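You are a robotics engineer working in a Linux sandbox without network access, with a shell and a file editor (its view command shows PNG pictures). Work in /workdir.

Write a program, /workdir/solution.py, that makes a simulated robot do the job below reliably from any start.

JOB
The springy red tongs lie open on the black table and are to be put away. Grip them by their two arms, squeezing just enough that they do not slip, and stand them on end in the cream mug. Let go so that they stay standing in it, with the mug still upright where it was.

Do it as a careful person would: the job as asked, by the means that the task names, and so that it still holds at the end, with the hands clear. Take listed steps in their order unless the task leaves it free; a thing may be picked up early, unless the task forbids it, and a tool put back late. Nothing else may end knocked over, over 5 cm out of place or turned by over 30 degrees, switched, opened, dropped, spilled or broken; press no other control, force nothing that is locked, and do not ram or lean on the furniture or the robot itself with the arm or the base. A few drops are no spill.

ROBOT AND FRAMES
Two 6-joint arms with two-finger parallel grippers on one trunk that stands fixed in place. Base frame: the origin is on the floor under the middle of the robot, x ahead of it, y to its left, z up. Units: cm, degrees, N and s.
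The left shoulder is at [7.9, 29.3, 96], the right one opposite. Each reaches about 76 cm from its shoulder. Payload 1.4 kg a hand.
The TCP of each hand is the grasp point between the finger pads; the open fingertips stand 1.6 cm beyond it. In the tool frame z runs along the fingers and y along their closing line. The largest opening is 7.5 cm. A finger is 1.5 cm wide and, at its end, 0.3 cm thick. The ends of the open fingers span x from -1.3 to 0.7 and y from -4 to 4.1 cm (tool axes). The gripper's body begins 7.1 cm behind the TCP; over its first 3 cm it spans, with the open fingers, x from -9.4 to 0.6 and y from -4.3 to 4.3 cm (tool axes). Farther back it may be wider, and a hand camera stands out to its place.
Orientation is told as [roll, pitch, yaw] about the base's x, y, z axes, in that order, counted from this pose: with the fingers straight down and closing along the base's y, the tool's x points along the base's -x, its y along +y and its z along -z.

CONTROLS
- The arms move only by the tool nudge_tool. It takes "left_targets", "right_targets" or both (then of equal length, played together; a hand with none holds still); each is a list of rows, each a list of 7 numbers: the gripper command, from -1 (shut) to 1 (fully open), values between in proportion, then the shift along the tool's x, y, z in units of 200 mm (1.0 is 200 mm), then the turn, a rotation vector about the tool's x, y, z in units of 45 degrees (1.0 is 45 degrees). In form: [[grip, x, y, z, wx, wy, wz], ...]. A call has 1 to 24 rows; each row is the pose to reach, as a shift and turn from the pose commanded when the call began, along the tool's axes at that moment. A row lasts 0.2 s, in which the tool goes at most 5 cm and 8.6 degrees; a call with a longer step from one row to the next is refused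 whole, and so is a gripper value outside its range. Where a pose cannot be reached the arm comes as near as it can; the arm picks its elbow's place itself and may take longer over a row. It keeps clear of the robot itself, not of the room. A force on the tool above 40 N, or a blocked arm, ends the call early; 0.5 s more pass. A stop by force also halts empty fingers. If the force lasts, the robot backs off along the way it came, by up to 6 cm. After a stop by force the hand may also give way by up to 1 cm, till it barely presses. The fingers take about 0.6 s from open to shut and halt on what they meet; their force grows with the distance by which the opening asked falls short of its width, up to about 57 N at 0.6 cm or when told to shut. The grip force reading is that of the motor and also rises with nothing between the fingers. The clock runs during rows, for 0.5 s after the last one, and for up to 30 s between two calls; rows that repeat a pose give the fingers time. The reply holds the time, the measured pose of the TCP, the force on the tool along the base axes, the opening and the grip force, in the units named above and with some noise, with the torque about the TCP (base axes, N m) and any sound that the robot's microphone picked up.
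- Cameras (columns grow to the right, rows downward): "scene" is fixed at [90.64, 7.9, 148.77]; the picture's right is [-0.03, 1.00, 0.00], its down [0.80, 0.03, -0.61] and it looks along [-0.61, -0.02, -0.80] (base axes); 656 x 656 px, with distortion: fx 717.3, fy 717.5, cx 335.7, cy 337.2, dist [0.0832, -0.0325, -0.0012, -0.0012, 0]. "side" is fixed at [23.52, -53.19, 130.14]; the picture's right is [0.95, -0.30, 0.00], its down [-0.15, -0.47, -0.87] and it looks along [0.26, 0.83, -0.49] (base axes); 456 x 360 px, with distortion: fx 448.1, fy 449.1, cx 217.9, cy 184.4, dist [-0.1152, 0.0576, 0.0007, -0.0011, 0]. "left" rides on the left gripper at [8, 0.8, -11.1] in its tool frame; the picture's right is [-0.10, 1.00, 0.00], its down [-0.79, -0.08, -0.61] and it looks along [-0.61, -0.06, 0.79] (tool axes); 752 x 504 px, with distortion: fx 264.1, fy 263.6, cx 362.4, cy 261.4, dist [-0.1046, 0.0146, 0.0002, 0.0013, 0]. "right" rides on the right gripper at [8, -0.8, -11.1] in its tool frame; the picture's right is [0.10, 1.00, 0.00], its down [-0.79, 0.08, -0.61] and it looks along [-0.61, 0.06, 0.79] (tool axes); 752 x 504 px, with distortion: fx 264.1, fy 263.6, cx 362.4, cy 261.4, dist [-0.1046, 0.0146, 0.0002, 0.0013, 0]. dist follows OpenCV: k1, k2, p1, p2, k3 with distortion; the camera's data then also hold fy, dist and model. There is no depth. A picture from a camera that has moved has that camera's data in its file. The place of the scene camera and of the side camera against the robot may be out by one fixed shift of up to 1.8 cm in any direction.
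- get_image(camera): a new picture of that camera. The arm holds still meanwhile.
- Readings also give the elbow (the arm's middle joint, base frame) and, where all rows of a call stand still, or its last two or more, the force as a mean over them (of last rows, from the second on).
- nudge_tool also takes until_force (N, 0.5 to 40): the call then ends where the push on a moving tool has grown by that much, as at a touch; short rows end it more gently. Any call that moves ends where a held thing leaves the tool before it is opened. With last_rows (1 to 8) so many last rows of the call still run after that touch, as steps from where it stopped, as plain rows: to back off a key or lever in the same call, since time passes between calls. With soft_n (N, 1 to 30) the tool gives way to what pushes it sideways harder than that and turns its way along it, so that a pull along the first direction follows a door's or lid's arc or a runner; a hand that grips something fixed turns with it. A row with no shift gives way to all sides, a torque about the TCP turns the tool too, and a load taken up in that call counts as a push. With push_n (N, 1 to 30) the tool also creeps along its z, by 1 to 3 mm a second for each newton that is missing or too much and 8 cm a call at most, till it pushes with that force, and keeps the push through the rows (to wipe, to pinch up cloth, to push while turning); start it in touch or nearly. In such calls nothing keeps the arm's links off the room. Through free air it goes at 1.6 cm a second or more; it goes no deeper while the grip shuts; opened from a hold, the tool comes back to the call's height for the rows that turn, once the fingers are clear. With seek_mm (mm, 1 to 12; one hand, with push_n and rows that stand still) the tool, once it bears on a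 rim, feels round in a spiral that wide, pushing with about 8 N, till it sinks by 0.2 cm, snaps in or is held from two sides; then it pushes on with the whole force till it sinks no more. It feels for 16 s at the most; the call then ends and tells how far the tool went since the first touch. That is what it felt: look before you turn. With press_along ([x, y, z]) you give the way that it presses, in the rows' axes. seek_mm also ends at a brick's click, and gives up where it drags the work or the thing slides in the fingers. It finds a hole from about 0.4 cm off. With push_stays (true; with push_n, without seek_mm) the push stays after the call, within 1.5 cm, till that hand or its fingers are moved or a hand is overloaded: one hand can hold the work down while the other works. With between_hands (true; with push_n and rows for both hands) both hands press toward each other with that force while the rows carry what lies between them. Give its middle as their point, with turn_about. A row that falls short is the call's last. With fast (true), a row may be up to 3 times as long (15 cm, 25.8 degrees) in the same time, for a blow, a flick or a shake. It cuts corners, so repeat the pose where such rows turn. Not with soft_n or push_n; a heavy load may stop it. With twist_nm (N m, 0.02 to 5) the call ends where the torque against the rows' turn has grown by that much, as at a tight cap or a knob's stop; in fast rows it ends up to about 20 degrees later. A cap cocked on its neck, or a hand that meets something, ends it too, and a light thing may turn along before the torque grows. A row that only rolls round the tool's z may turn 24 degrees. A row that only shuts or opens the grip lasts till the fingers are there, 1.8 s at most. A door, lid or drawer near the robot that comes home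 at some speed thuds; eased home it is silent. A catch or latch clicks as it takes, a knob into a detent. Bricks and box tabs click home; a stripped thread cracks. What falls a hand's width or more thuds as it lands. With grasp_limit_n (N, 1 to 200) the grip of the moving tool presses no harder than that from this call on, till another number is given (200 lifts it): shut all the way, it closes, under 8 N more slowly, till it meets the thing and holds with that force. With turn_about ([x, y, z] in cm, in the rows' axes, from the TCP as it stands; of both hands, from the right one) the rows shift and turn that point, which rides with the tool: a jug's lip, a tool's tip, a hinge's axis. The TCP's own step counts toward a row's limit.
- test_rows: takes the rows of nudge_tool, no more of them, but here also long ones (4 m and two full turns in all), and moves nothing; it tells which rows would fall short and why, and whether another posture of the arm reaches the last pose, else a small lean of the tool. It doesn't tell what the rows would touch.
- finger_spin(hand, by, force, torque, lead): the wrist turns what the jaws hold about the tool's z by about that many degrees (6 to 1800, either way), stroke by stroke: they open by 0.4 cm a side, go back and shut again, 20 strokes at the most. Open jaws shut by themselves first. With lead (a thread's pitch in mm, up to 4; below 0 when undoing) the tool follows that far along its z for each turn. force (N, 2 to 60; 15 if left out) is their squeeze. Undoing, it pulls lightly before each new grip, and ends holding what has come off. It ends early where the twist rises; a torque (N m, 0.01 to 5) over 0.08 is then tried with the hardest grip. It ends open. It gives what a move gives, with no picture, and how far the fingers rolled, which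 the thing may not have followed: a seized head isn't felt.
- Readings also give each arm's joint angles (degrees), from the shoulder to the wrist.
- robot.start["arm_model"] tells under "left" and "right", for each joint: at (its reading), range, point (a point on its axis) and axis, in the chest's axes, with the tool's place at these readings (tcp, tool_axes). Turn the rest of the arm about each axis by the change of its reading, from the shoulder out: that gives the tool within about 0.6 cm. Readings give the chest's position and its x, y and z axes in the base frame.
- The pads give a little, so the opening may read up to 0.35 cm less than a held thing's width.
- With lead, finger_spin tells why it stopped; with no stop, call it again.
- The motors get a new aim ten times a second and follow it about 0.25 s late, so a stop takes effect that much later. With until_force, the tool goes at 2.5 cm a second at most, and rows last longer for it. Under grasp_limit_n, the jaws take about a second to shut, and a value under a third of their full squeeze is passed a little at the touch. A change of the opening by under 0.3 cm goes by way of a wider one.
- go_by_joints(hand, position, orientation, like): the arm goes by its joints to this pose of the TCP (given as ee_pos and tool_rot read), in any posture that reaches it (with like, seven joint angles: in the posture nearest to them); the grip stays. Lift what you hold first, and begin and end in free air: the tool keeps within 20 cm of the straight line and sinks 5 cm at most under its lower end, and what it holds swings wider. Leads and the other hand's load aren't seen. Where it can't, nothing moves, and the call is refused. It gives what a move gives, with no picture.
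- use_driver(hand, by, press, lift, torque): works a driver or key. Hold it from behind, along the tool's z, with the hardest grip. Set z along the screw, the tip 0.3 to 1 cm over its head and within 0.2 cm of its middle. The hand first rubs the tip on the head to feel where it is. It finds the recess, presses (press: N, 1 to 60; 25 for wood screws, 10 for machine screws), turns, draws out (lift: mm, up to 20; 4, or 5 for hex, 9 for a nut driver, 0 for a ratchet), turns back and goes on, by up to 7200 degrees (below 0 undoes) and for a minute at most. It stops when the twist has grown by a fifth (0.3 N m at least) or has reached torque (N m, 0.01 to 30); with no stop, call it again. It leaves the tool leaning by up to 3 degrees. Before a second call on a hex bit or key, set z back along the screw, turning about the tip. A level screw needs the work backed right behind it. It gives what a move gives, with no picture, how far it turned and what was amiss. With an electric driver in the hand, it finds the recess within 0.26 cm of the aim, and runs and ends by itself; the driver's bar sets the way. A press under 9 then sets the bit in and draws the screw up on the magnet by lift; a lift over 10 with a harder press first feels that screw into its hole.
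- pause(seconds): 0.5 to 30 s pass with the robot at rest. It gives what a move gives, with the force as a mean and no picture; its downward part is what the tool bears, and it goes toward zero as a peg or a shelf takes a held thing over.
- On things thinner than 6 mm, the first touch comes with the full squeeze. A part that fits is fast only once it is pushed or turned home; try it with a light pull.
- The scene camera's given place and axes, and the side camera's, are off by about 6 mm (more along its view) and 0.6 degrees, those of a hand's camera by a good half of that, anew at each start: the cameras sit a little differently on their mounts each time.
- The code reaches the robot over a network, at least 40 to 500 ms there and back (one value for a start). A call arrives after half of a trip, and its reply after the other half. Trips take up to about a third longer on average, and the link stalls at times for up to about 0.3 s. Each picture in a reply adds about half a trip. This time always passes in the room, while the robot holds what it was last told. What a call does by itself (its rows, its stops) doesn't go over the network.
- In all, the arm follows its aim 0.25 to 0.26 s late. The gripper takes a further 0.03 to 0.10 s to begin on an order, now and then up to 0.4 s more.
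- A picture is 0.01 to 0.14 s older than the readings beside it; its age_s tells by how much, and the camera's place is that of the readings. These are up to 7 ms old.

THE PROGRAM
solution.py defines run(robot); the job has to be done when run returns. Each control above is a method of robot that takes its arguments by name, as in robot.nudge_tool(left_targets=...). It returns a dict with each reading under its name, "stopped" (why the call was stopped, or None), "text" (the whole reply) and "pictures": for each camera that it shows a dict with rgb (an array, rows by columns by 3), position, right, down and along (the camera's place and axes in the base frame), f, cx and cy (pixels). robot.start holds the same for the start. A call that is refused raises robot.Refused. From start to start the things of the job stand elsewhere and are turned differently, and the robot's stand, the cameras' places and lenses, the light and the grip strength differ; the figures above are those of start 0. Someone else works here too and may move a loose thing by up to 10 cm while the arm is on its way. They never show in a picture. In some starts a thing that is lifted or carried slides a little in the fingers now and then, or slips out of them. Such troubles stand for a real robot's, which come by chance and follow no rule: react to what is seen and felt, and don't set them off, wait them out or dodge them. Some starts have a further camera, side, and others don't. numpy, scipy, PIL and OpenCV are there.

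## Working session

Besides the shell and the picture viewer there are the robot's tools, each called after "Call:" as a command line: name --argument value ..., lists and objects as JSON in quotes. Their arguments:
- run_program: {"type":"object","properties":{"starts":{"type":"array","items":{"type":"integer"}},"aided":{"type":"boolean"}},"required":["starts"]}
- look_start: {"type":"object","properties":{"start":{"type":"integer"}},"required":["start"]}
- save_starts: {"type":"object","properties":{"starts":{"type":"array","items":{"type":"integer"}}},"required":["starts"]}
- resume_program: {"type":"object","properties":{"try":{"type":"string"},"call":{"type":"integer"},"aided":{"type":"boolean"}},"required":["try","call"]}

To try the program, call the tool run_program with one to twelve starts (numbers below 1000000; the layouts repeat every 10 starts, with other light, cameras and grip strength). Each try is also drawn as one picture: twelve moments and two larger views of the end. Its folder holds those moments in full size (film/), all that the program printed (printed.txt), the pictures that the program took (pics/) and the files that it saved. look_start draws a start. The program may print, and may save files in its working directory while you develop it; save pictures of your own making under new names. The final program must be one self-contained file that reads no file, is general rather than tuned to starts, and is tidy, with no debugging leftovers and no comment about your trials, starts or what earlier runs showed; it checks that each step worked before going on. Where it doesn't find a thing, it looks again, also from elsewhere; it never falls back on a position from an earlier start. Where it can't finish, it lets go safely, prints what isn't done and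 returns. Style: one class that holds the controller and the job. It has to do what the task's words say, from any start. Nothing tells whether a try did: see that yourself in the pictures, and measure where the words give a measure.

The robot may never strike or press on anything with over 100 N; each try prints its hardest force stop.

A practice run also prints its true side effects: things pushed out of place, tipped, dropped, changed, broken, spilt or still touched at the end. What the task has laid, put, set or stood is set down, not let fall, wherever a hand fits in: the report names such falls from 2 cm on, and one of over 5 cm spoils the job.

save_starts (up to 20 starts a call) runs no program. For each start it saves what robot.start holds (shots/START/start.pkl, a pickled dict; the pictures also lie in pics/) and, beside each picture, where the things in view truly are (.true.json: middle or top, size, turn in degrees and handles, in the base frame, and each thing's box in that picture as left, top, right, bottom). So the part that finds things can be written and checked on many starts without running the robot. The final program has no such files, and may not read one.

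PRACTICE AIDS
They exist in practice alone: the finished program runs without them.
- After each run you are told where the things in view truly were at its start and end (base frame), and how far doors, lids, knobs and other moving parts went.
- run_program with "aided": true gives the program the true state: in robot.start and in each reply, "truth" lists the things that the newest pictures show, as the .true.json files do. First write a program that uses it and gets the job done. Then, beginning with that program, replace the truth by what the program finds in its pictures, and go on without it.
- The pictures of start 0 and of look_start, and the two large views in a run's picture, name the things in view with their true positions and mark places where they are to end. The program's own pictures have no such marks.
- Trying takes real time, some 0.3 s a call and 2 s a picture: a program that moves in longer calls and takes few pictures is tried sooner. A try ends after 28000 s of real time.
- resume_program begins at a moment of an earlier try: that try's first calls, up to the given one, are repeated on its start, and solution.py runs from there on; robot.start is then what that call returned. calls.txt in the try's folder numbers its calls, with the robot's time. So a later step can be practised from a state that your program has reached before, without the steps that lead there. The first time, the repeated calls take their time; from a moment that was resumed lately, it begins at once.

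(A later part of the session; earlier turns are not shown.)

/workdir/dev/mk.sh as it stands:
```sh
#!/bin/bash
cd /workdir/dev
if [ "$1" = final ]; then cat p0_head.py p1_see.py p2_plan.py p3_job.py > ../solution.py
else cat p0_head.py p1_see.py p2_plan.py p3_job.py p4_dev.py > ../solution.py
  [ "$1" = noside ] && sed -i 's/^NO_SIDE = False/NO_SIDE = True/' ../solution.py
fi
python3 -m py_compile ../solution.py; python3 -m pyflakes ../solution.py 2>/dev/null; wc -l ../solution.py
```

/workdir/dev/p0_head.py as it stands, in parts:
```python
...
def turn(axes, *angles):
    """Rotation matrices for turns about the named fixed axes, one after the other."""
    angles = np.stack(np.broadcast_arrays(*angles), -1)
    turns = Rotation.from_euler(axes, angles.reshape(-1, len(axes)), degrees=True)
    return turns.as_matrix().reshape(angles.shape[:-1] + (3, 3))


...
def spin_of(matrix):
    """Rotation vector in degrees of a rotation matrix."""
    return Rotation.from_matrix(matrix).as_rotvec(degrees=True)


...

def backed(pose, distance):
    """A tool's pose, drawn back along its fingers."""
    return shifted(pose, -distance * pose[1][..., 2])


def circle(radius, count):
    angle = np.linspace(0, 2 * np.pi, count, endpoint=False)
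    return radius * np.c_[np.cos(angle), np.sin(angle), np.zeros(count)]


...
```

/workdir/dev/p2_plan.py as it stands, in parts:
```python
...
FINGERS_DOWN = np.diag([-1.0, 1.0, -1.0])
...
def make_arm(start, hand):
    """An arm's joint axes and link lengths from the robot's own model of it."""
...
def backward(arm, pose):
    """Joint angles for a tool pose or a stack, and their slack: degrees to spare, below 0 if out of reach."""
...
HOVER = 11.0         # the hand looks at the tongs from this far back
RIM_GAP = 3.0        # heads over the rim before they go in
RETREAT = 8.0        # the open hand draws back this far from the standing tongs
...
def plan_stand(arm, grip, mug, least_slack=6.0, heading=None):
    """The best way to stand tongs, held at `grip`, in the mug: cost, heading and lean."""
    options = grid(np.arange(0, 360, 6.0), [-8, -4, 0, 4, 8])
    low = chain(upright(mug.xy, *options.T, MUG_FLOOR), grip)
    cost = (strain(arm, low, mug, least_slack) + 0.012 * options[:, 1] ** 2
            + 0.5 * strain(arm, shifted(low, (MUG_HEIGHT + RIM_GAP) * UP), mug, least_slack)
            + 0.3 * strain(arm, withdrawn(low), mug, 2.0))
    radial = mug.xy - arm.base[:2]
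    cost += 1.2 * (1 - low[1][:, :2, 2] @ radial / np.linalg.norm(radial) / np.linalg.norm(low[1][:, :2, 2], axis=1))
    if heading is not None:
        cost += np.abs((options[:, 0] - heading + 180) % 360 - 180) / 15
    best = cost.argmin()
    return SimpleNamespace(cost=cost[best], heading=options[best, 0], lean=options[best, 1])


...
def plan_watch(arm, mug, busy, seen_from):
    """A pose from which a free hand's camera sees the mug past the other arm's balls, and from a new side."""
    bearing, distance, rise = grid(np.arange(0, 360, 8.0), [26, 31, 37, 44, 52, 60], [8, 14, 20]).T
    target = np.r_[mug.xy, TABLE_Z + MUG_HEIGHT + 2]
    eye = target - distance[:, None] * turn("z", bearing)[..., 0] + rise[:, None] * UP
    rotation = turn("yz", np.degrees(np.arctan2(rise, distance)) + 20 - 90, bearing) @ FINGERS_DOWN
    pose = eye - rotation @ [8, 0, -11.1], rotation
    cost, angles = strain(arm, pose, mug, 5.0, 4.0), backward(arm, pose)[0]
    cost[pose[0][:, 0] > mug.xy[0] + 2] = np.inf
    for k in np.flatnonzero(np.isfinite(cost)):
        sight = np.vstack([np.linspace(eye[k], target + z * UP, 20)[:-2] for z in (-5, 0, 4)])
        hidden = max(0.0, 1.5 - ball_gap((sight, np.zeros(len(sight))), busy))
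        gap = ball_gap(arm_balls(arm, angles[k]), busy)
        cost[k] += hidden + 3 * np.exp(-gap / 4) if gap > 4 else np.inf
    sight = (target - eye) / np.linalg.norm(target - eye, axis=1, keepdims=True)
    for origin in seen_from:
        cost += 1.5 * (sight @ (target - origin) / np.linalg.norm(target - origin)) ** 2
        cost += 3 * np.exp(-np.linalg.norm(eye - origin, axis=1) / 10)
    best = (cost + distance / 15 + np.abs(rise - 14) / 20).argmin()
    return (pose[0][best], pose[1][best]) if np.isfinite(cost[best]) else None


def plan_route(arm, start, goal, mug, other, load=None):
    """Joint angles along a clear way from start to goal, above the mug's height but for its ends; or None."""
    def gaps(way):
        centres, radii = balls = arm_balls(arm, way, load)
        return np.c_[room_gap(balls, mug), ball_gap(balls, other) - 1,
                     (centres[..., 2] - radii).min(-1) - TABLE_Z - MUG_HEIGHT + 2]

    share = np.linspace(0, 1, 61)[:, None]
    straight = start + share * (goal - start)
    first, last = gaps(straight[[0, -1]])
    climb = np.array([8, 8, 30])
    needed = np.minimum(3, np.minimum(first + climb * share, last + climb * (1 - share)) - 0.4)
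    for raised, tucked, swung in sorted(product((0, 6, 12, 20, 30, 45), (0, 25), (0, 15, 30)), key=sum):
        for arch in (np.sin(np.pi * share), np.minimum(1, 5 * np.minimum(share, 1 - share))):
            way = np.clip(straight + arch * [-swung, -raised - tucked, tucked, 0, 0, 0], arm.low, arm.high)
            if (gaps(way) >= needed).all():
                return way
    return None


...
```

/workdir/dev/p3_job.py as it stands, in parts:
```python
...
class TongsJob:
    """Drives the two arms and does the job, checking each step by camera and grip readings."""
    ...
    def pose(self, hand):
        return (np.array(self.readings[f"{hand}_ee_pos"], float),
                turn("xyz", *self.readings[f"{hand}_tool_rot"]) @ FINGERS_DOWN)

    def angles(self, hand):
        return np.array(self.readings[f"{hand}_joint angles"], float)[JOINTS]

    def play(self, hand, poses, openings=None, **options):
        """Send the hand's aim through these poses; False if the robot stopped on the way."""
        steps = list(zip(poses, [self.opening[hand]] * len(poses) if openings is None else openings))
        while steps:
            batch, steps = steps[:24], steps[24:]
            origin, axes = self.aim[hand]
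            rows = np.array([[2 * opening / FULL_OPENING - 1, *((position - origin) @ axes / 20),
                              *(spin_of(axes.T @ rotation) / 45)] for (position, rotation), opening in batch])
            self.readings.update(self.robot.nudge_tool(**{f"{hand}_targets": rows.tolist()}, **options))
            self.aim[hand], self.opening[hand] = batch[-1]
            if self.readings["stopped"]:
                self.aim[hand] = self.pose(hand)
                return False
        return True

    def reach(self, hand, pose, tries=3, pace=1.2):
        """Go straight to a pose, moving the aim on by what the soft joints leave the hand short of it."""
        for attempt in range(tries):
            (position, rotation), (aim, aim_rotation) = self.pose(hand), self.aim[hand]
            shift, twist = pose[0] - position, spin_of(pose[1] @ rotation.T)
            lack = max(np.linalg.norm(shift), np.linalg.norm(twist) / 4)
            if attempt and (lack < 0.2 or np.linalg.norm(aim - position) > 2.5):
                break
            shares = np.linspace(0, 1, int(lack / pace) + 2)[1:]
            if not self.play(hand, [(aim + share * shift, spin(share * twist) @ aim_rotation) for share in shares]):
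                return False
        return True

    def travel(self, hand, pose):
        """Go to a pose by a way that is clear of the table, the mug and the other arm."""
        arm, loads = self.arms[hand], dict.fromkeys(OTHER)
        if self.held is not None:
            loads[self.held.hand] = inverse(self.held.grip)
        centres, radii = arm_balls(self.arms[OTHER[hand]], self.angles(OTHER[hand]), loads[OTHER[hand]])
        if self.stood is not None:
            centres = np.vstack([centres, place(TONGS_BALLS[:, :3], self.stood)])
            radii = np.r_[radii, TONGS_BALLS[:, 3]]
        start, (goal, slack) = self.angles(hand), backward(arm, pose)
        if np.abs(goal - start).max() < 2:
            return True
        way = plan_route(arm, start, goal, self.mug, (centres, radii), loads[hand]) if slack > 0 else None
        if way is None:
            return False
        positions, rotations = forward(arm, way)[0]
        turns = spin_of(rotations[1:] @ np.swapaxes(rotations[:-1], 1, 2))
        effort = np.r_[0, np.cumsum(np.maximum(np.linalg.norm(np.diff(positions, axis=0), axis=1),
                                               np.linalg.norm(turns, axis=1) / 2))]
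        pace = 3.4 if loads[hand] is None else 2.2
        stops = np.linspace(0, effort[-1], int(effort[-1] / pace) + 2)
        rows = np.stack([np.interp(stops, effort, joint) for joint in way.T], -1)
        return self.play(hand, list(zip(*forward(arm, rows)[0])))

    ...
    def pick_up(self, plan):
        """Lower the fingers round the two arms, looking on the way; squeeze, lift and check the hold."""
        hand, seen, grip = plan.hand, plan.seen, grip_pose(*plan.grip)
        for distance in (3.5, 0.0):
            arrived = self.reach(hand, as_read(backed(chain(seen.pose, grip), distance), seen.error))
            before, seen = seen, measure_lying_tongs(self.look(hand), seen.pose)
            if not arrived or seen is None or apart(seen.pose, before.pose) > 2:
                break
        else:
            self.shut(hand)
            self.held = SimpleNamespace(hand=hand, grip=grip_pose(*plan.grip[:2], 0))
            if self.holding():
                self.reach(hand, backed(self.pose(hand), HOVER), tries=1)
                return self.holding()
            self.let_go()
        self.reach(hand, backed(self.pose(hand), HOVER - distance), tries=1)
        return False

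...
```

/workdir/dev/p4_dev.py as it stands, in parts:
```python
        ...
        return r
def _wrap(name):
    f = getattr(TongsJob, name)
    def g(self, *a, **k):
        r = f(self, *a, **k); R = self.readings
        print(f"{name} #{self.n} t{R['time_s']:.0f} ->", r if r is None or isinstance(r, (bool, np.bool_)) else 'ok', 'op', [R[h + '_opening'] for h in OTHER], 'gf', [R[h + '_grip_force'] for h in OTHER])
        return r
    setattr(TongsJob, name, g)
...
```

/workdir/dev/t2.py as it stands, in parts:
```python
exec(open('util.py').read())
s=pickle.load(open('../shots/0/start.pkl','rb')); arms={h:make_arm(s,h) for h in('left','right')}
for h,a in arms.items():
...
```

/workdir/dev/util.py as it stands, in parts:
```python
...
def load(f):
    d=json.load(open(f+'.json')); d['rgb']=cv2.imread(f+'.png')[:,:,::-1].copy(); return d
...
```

View /workdir/runs/005_start0/film.png

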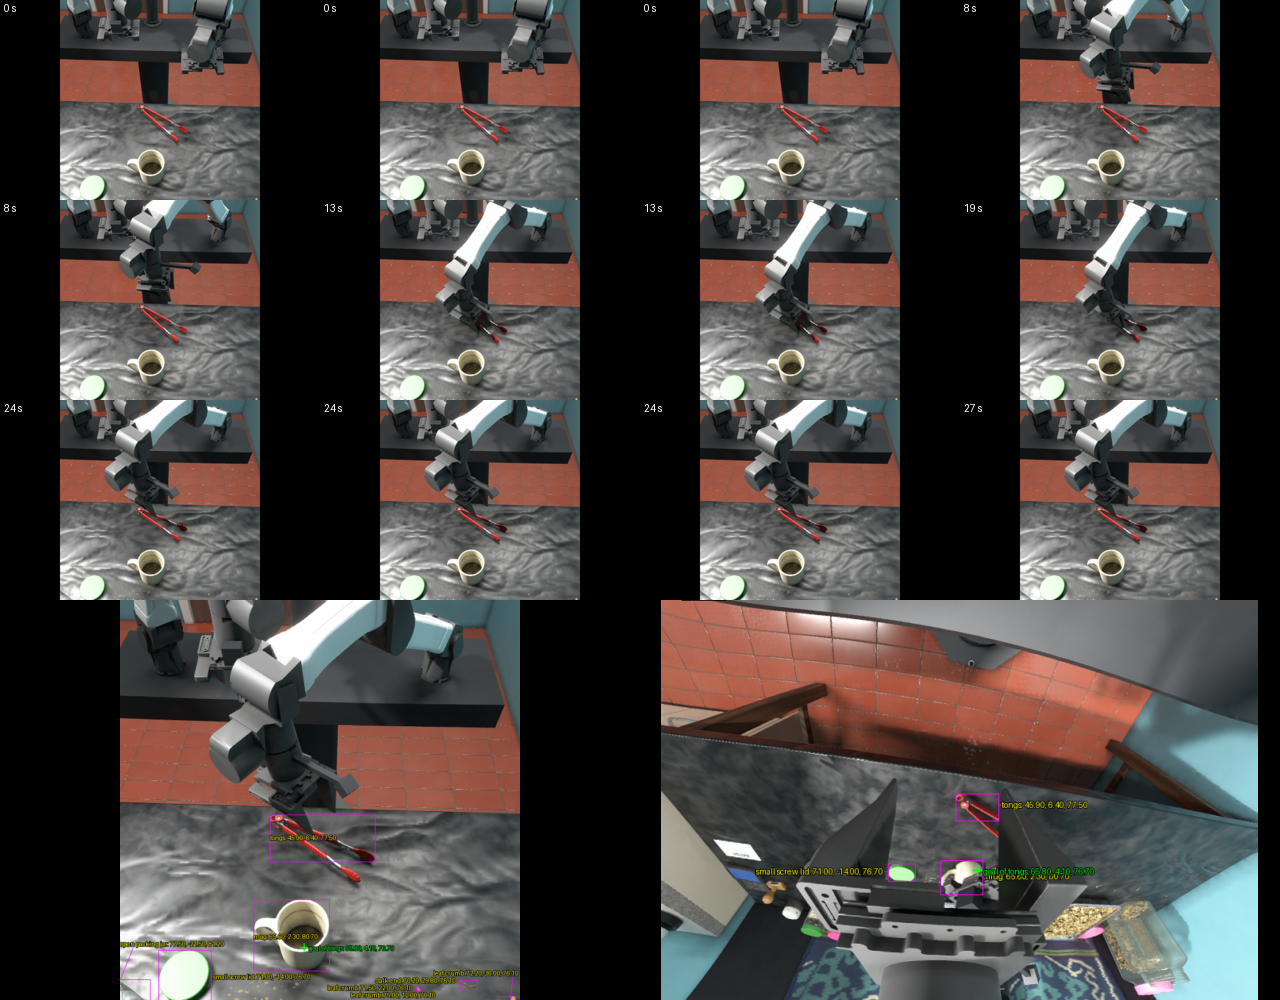

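```bash
cd /workdir/dev; python3 - <<'E'
s=open('p4_dev.py').read()
s=s.replace("def _wrap(name):","""_play = TongsJob.play
def play(self, hand, poses, openings=None, **options):
    r = _play(self, hand, poses, openings, **options)
    d = self.aim[hand][0] - self.pose(hand)[0]; a = spin_of(self.aim[hand][1] @ self.pose(hand)[1].T)
    if np.linalg.norm(d) > 2.5 or np.linalg.norm(a) > 6: print(f'   SHORT #{self.n}', len(poses), d, a, self.angles(hand), self.readings['text'][:300])
    return r
TongsJob.play = play
def _wrap(name):""")
open('p4_dev.py','w').write(s)
exec(open('util.py').read())
s=pickle.load(open('../shots/0/start.pkl','rb')); a=make_arm(s,'left')
for sp in [(28,32,104,0,0),(30,32,100,0,0),(32,34,102,15,0),(38, 14, 106, 20, 0), (40, 30, 104, 10, 25), (46, 16, 102, -10, -20)]:
    print(sp,backward(a,(np.array(sp[:3],float),turn('yz',-sp[3],sp[4])@FINGERS_DOWN)))
E
sed -i 's/^PARK = .*/PARK = (32, 34, 102, 15, 0)/' p3_job.py; ./mk.sh
```

```text
(28, 32, 104, 0, 0) (array([-4.29, -0.26, 91.13, 89.13, 90.  , -4.29]), np.float64(-1.1344109397791868))
(30, 32, 100, 0, 0) (array([-3.99,  2.81, 97.18, 80.01, 90.  , -3.99]), np.float64(7.9876598558946625))
(32, 34, 102, 15, 0) (array([-8.73, -5.53, 99.99, 70.71, 87.75, -8.44]), np.float64(17.292810498722417))
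(38, 14, 106, 20, 0) (array([27.76, 14.04, 69.88, 78.23, 99.17, 26.32]), np.float64(9.76619094043285))
(40, 30, 104, 10, 25) (array([-0.96, 17.6 , 69.39, 83.87, 94.06, 23.71]), np.float64(4.129473157661266))
(46, 16, 102, -10, -20) (array([ 19.42,  59.41,  13.76, 116.83,  90.1 ,  -0.57]), np.float64(-30.97809107403043))
1128 ../solution.py
```

Call:
run_program --starts '[0]' --aided true

```text
start 0: the program ran to its end; ended at 63 s after 46 calls; force stops 0; side effects: none; picture: runs/006_start0/film.png
truly, at the start (base frame, cm): tongs middle [45.7, 6.9, 77.5], turned 53.0 degrees; used mug top [65.8, 4.1, 76.7], turned -97.0 degrees; mug middle [65.6, 2.3, 80.7], turned -97.0 degrees; leaf crumb middle [71.5, 22.0, 76.1], turned 30.0 degrees; stalk end middle [70.2, 29.8, 76.1], turned 60.0 degrees
truly, at the end (base frame, cm): tongs middle [65.6, 3.6, 87.0], turned -116.0 degrees; used mug top [65.9, 4.2, 76.7], turned -99.0 degrees
truly, parts that move: scale tare button slides from 0 (shut) to 2 (open) mm: -0 at the start, -0 to -0 on the way, -0 at the end; scale power button slides from 0 (shut) to 2 (open) mm: -0 at the start, -0 to -0 on the way, -0 at the end; syrup pump slides from 0 (shut) to 13 (open) mm: -0 at the start, -0 to -0 on the way, -0 at the end
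survey #4 t0 -> True op [7.5, 7.5] gf [0.1, 0.1]
   plan ('left', [1, 10, 0], True, 1.2)
   lying #11: h [44.78  2.91 77.5 ] yaw 53.2 sh 0.94 139 err [ 0.    0.02 -0.92 -1.08  2.9  -0.01]  | T h[45.2, 4.4, 77.5] yaw 53.0 tilt 0 z[76.0, 79.0] M [65.83  4.14] tilt 0 rel [-20.63   0.26]
approach #11 t11 -> ok op [5.42, 7.5] gf [0.1, 0.0]
   lying #15: h [44.82  3.12 77.5 ] yaw 53.5 sh 0.87 131 err [-0.   -0.   -0.81  0.78  3.18 -0.03]  | T h[45.2, 4.4, 77.5] yaw 53.0 tilt 0 z[76.0, 79.0] M [65.83  4.14] tilt 0 rel [-20.63   0.26]
   lying #19: h [45.07  3.26 77.5 ] yaw 53.8 sh 0.75 107 err [-0.   -0.   -0.76 -0.84  2.97 -0.02]  | T h[45.2, 4.4, 77.5] yaw 53.0 tilt 0 z[76.0, 79.0] M [65.83  4.14] tilt 0 rel [-20.63   0.26]
shut #21 t24 -> None op [1.7, 7.5] gf [5.5, 0.0]
pick_up #22 t27 -> True op [1.33, 7.5] gf [10.0, 0.1]
carry_to_mug #28 t38 -> ok op [1.33, 7.5] gf [9.8, 0.0]
   over #31: sh [0.4  0.88 0.15] ht 10.27 aside 1.84 tilt 10.5 rel [ 0.19 -1.06] hz 98.66  | T h[66.5, 4.2, 98.7] yaw 113.0 tilt 80 z[85.8, 106.7] M [65.89  4.23] tilt 0 rel [ 0.61 -0.03]
   over #37: sh [0.23 0.6  0.33] ht 0.93 aside 0.92 tilt 2.2 rel [0.15 0.41] hz 89.52  | T h[66.4, 5.2, 89.5] yaw 60.0 tilt 90 z[76.6, 97.4] M [65.89  4.23] tilt 0 rel [0.51 0.97]
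lower_into_mug #37 t45 -> ok op [1.33, 7.5] gf [9.5, 0.0]
   over #45: sh [0.46 0.47 0.   0.24] ht 0.76 aside 0.27 tilt 2.7 rel [0.18 0.28] hz 89.35  | T h[66.1, 4.6, 89.3] yaw -116.0 tilt 90 z[76.8, 97.3] M [65.89  4.33] tilt 0 rel [0.21 0.27]
release_in_mug #46 t63 -> True op [7.49, 7.5] gf [0.1, 0.0]
Done: the tongs stand in the mug.
```

View /workdir/runs/006_start0/film.png

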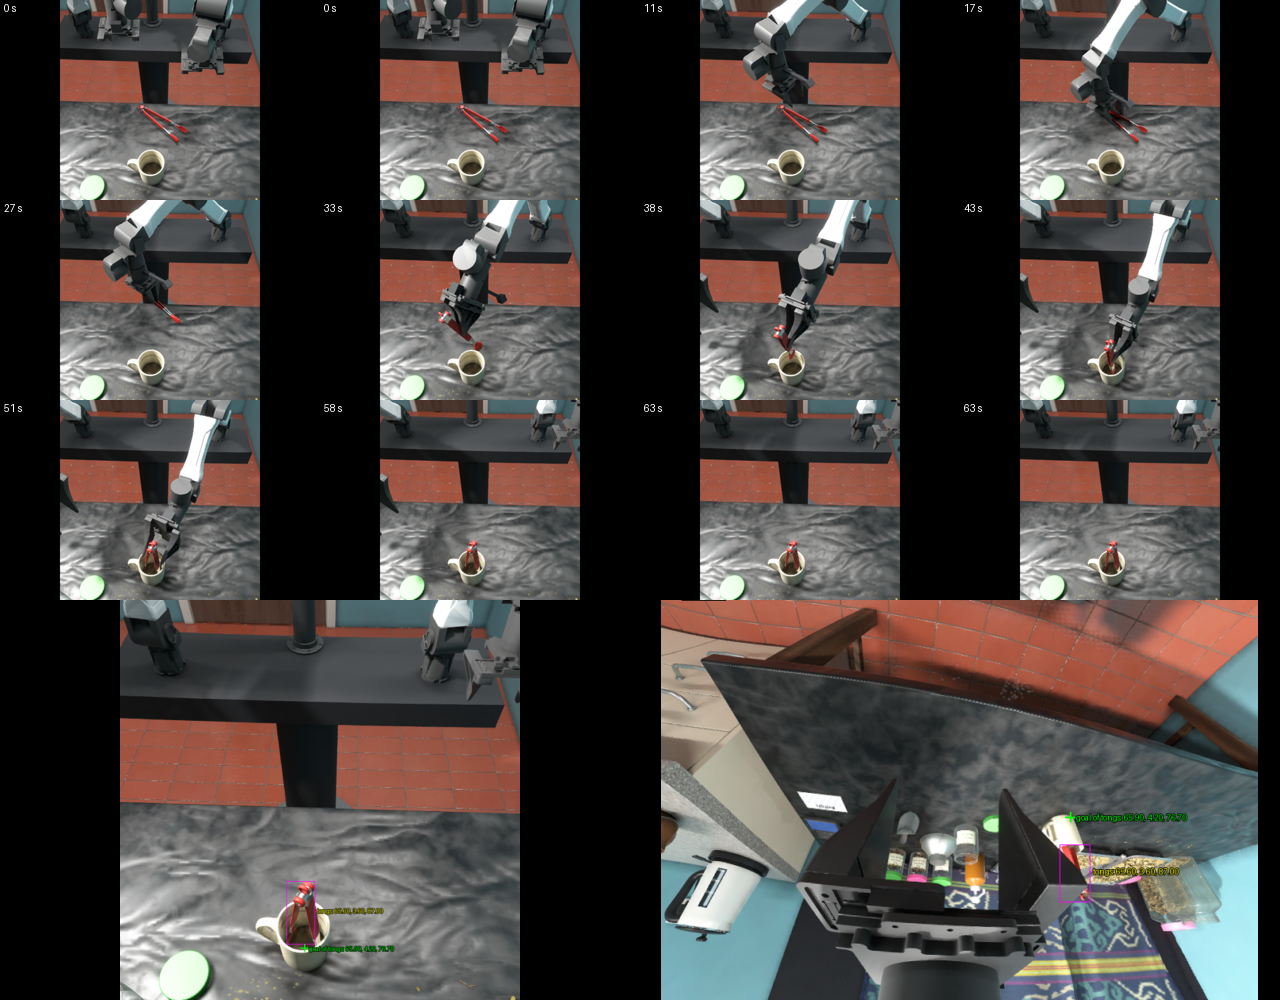

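```bash
cd /workdir/dev; ls ../runs/006_start0 ../runs/006_start0/pics | tr '\n' ' '; ls /workdir; cat > ov.py <<'E'
import sys,glob,cv2,numpy as np
fs=sum([sorted(glob.glob(f'../runs/{r}*/**/over_*.png',recursive=True)) for r in sys.argv[1:]],[])
ims=[]
for f in fs:
    im=cv2.imread(f); im=np.hstack([im,np.zeros((300,1200-im.shape[1],3),np.uint8)])[:, :900 if len(fs)>4 else 1200].copy()
    cv2.putText(im,f.split('runs/')[1],(2,14),0,0.45,(0,255,255),1); ims.append(im)
if len(ims)>4:
    ims+=[ims[0]*0]*(len(ims)%2); ims=[np.hstack(ims[k:k+2]) for k in range(0,len(ims),2)]
cv2.imwrite('a.png',np.vstack(ims))
E
python3 ov.py 006
```

```text
../runs/006_start0: calls.txt film film.png over_031.png over_037.png over_045.png pics printed.txt solution.py  ../runs/006_start0/pics: 000_left.json 000_left.png 000_right.json 000_right.png 000_scene.json 000_scene.png 000_side.json 000_side.png 001_scene.json 001_scene.png 002_right.json 002_right.png 003_left.json 003_left.png 004_side.json 004_side.png 009_scene.json 009_scene.png 010_right.json 010_right.png 011_left.json 011_left.png 012_side.json 012_side.png 016_left.json 016_left.png 021_left.json 021_left.png 026_scene.json 026_scene.png 027_right.json 027_right.png 028_side.json 028_side.png 034_scene.json 034_scene.png 035_right.json 035_right.png 036_side.json 036_side.png 041_scene.json 041_scene.png 042_right.json 042_right.png 043_side.json 043_side.png 050_scene.json 050_scene.png 051_right.json 051_right.png 052_left.json 052_left.png 053_side.json 053_side.png __pycache__
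dev
m0.png
m1.png
m2.png
pics
runs
shots
show.py
show2.py
solution.py
start0
```

View /workdir/dev/a.png

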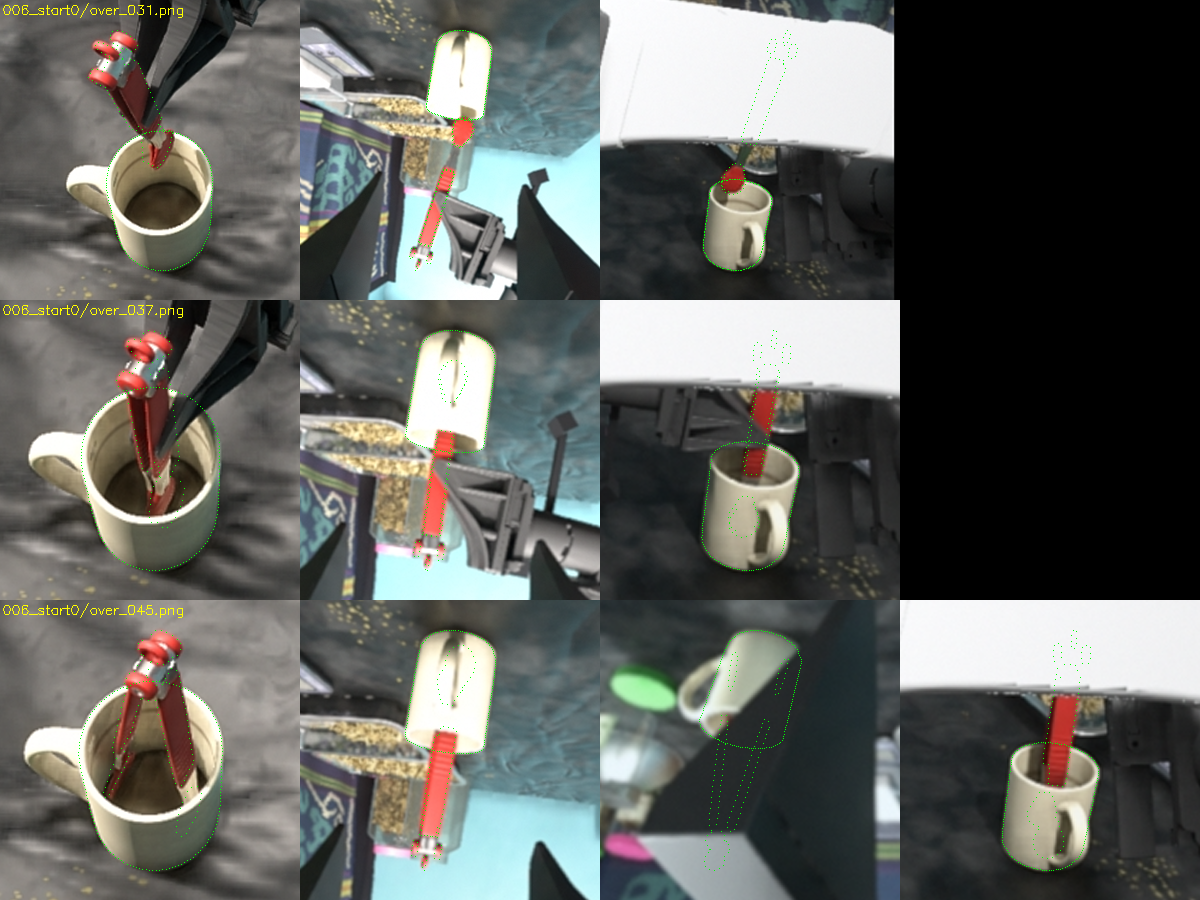

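```bash
cd /workdir/dev; sed -n 17,24p ../runs/006_start0/calls.txt; python3 - <<'E'
def sub(f,a,b):
    s=open(f).read(); assert s.count(a)==1,(f,a,s.count(a)); open(f,'w').write(s.replace(a,b))
sub('p3_job.py','''            if self.readings["stopped"]:
''','''            if self.readings["stopped"] or distance(self.aim[hand], self.pose(hand)) > 3.5:
''')
sub('p3_job.py','''            lack = max(np.linalg.norm(shift), np.linalg.norm(twist) / 4)
            if attempt and (lack < 0.2 or np.linalg.norm(aim - position) > 2.5):
                break
            shares = np.linspace(0, 1, int(lack / pace) + 2)[1:]
''','''            if attempt and np.linalg.norm(shift) < 0.2 and np.linalg.norm(twist) < 1:
                break
            shares = np.linspace(0, 1, int(distance(pose, (position, rotation)) / pace) + 2)[1:]
''')
sub('p3_job.py','''        turns = spin_of(rotations[1:] @ np.swapaxes(rotations[:-1], 1, 2))
        effort = np.r_[0, np.cumsum(np.maximum(np.linalg.norm(np.diff(positions, axis=0), axis=1),
                                               np.linalg.norm(turns, axis=1) / 2))]
''','''        effort = np.r_[0, np.cumsum(distance((positions[1:], rotations[1:]), (positions[:-1], rotations[:-1])))]
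''')
sub('p3_job.py','for distance in (3.5, 0.0):','for back in (3.5, 0.0):')
sub('p3_job.py','grip), distance), seen.error))','grip), back), seen.error))')
sub('p3_job.py','HOVER - distance)','HOVER - back)')
sub('p3_job.py','(46, 16, 102, -10, -20)','(44, 20, 97, 5, -25)')
sub('p3_job.py','(40, 30, 104, 10, 25)','(42, 30, 103, 15, 25)')
sub('p3_job.py','MUG_HEIGHT + RIM_GAP\n        for _','MUG_HEIGHT + RIM_GAP / 2\n        for _')
sub('p0_head.py','''def circle(''','''def distance(one, other):
    """How far apart two poses (or stacks of them) are, with two degrees counting as a centimetre."""
    twist = spin_of(one[1] @ np.swapaxes(other[1], -1, -2))
    return np.maximum(np.linalg.norm(one[0] - other[0], axis=-1), np.linalg.norm(twist, axis=-1) / 2)


def circle(''')
sub('p2_plan.py','RIM_GAP = 3.0        # heads over the rim before they go in','RIM_GAP = 6.0        # heads over the rim as they are carried there; the soft arm hangs lower')
sub('p2_plan.py','bearing, distance, rise','bearing, away, rise')
sub('p2_plan.py','target - distance[:, None]','target - away[:, None]')
sub('p2_plan.py','arctan2(rise, distance)','arctan2(rise, away)')
sub('p2_plan.py','cost + distance / 15','cost + away / 15')
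sub('p2_plan.py','''def backed''' if False else '''    needed = np.minimum(3, np.minimum''','''    needed = np.minimum([5, 3, 5], np.minimum''')
sub('p0_head.py','def backed(pose, distance):','def backed(pose, by):')
sub('p0_head.py','-distance * pose[1]','-by * pose[1]')
sub('p4_dev.py','''    if np.linalg.norm(d) > 2.5 or np.linalg.norm(a) > 6: print''','''    if options: print('      shut', self.readings['time_s'], self.readings[hand + '_opening'], self.readings[hand + '_grip_force'], self.readings[hand + '_contact_force'], self.pose(hand)[0])
    if not r or np.linalg.norm(d) > 2.5 or np.linalg.norm(a) > 6: print''')
E
./mk.sh
```

```text
17 17.7 s nudge_tool
18 18.5 s nudge_tool
19 18.6 s get_image
20 22.9 s nudge_tool
21 24.1 s nudge_tool
22 26.6 s nudge_tool
23 26.7 s get_image
24 26.9 s get_image
1132 ../solution.py
```

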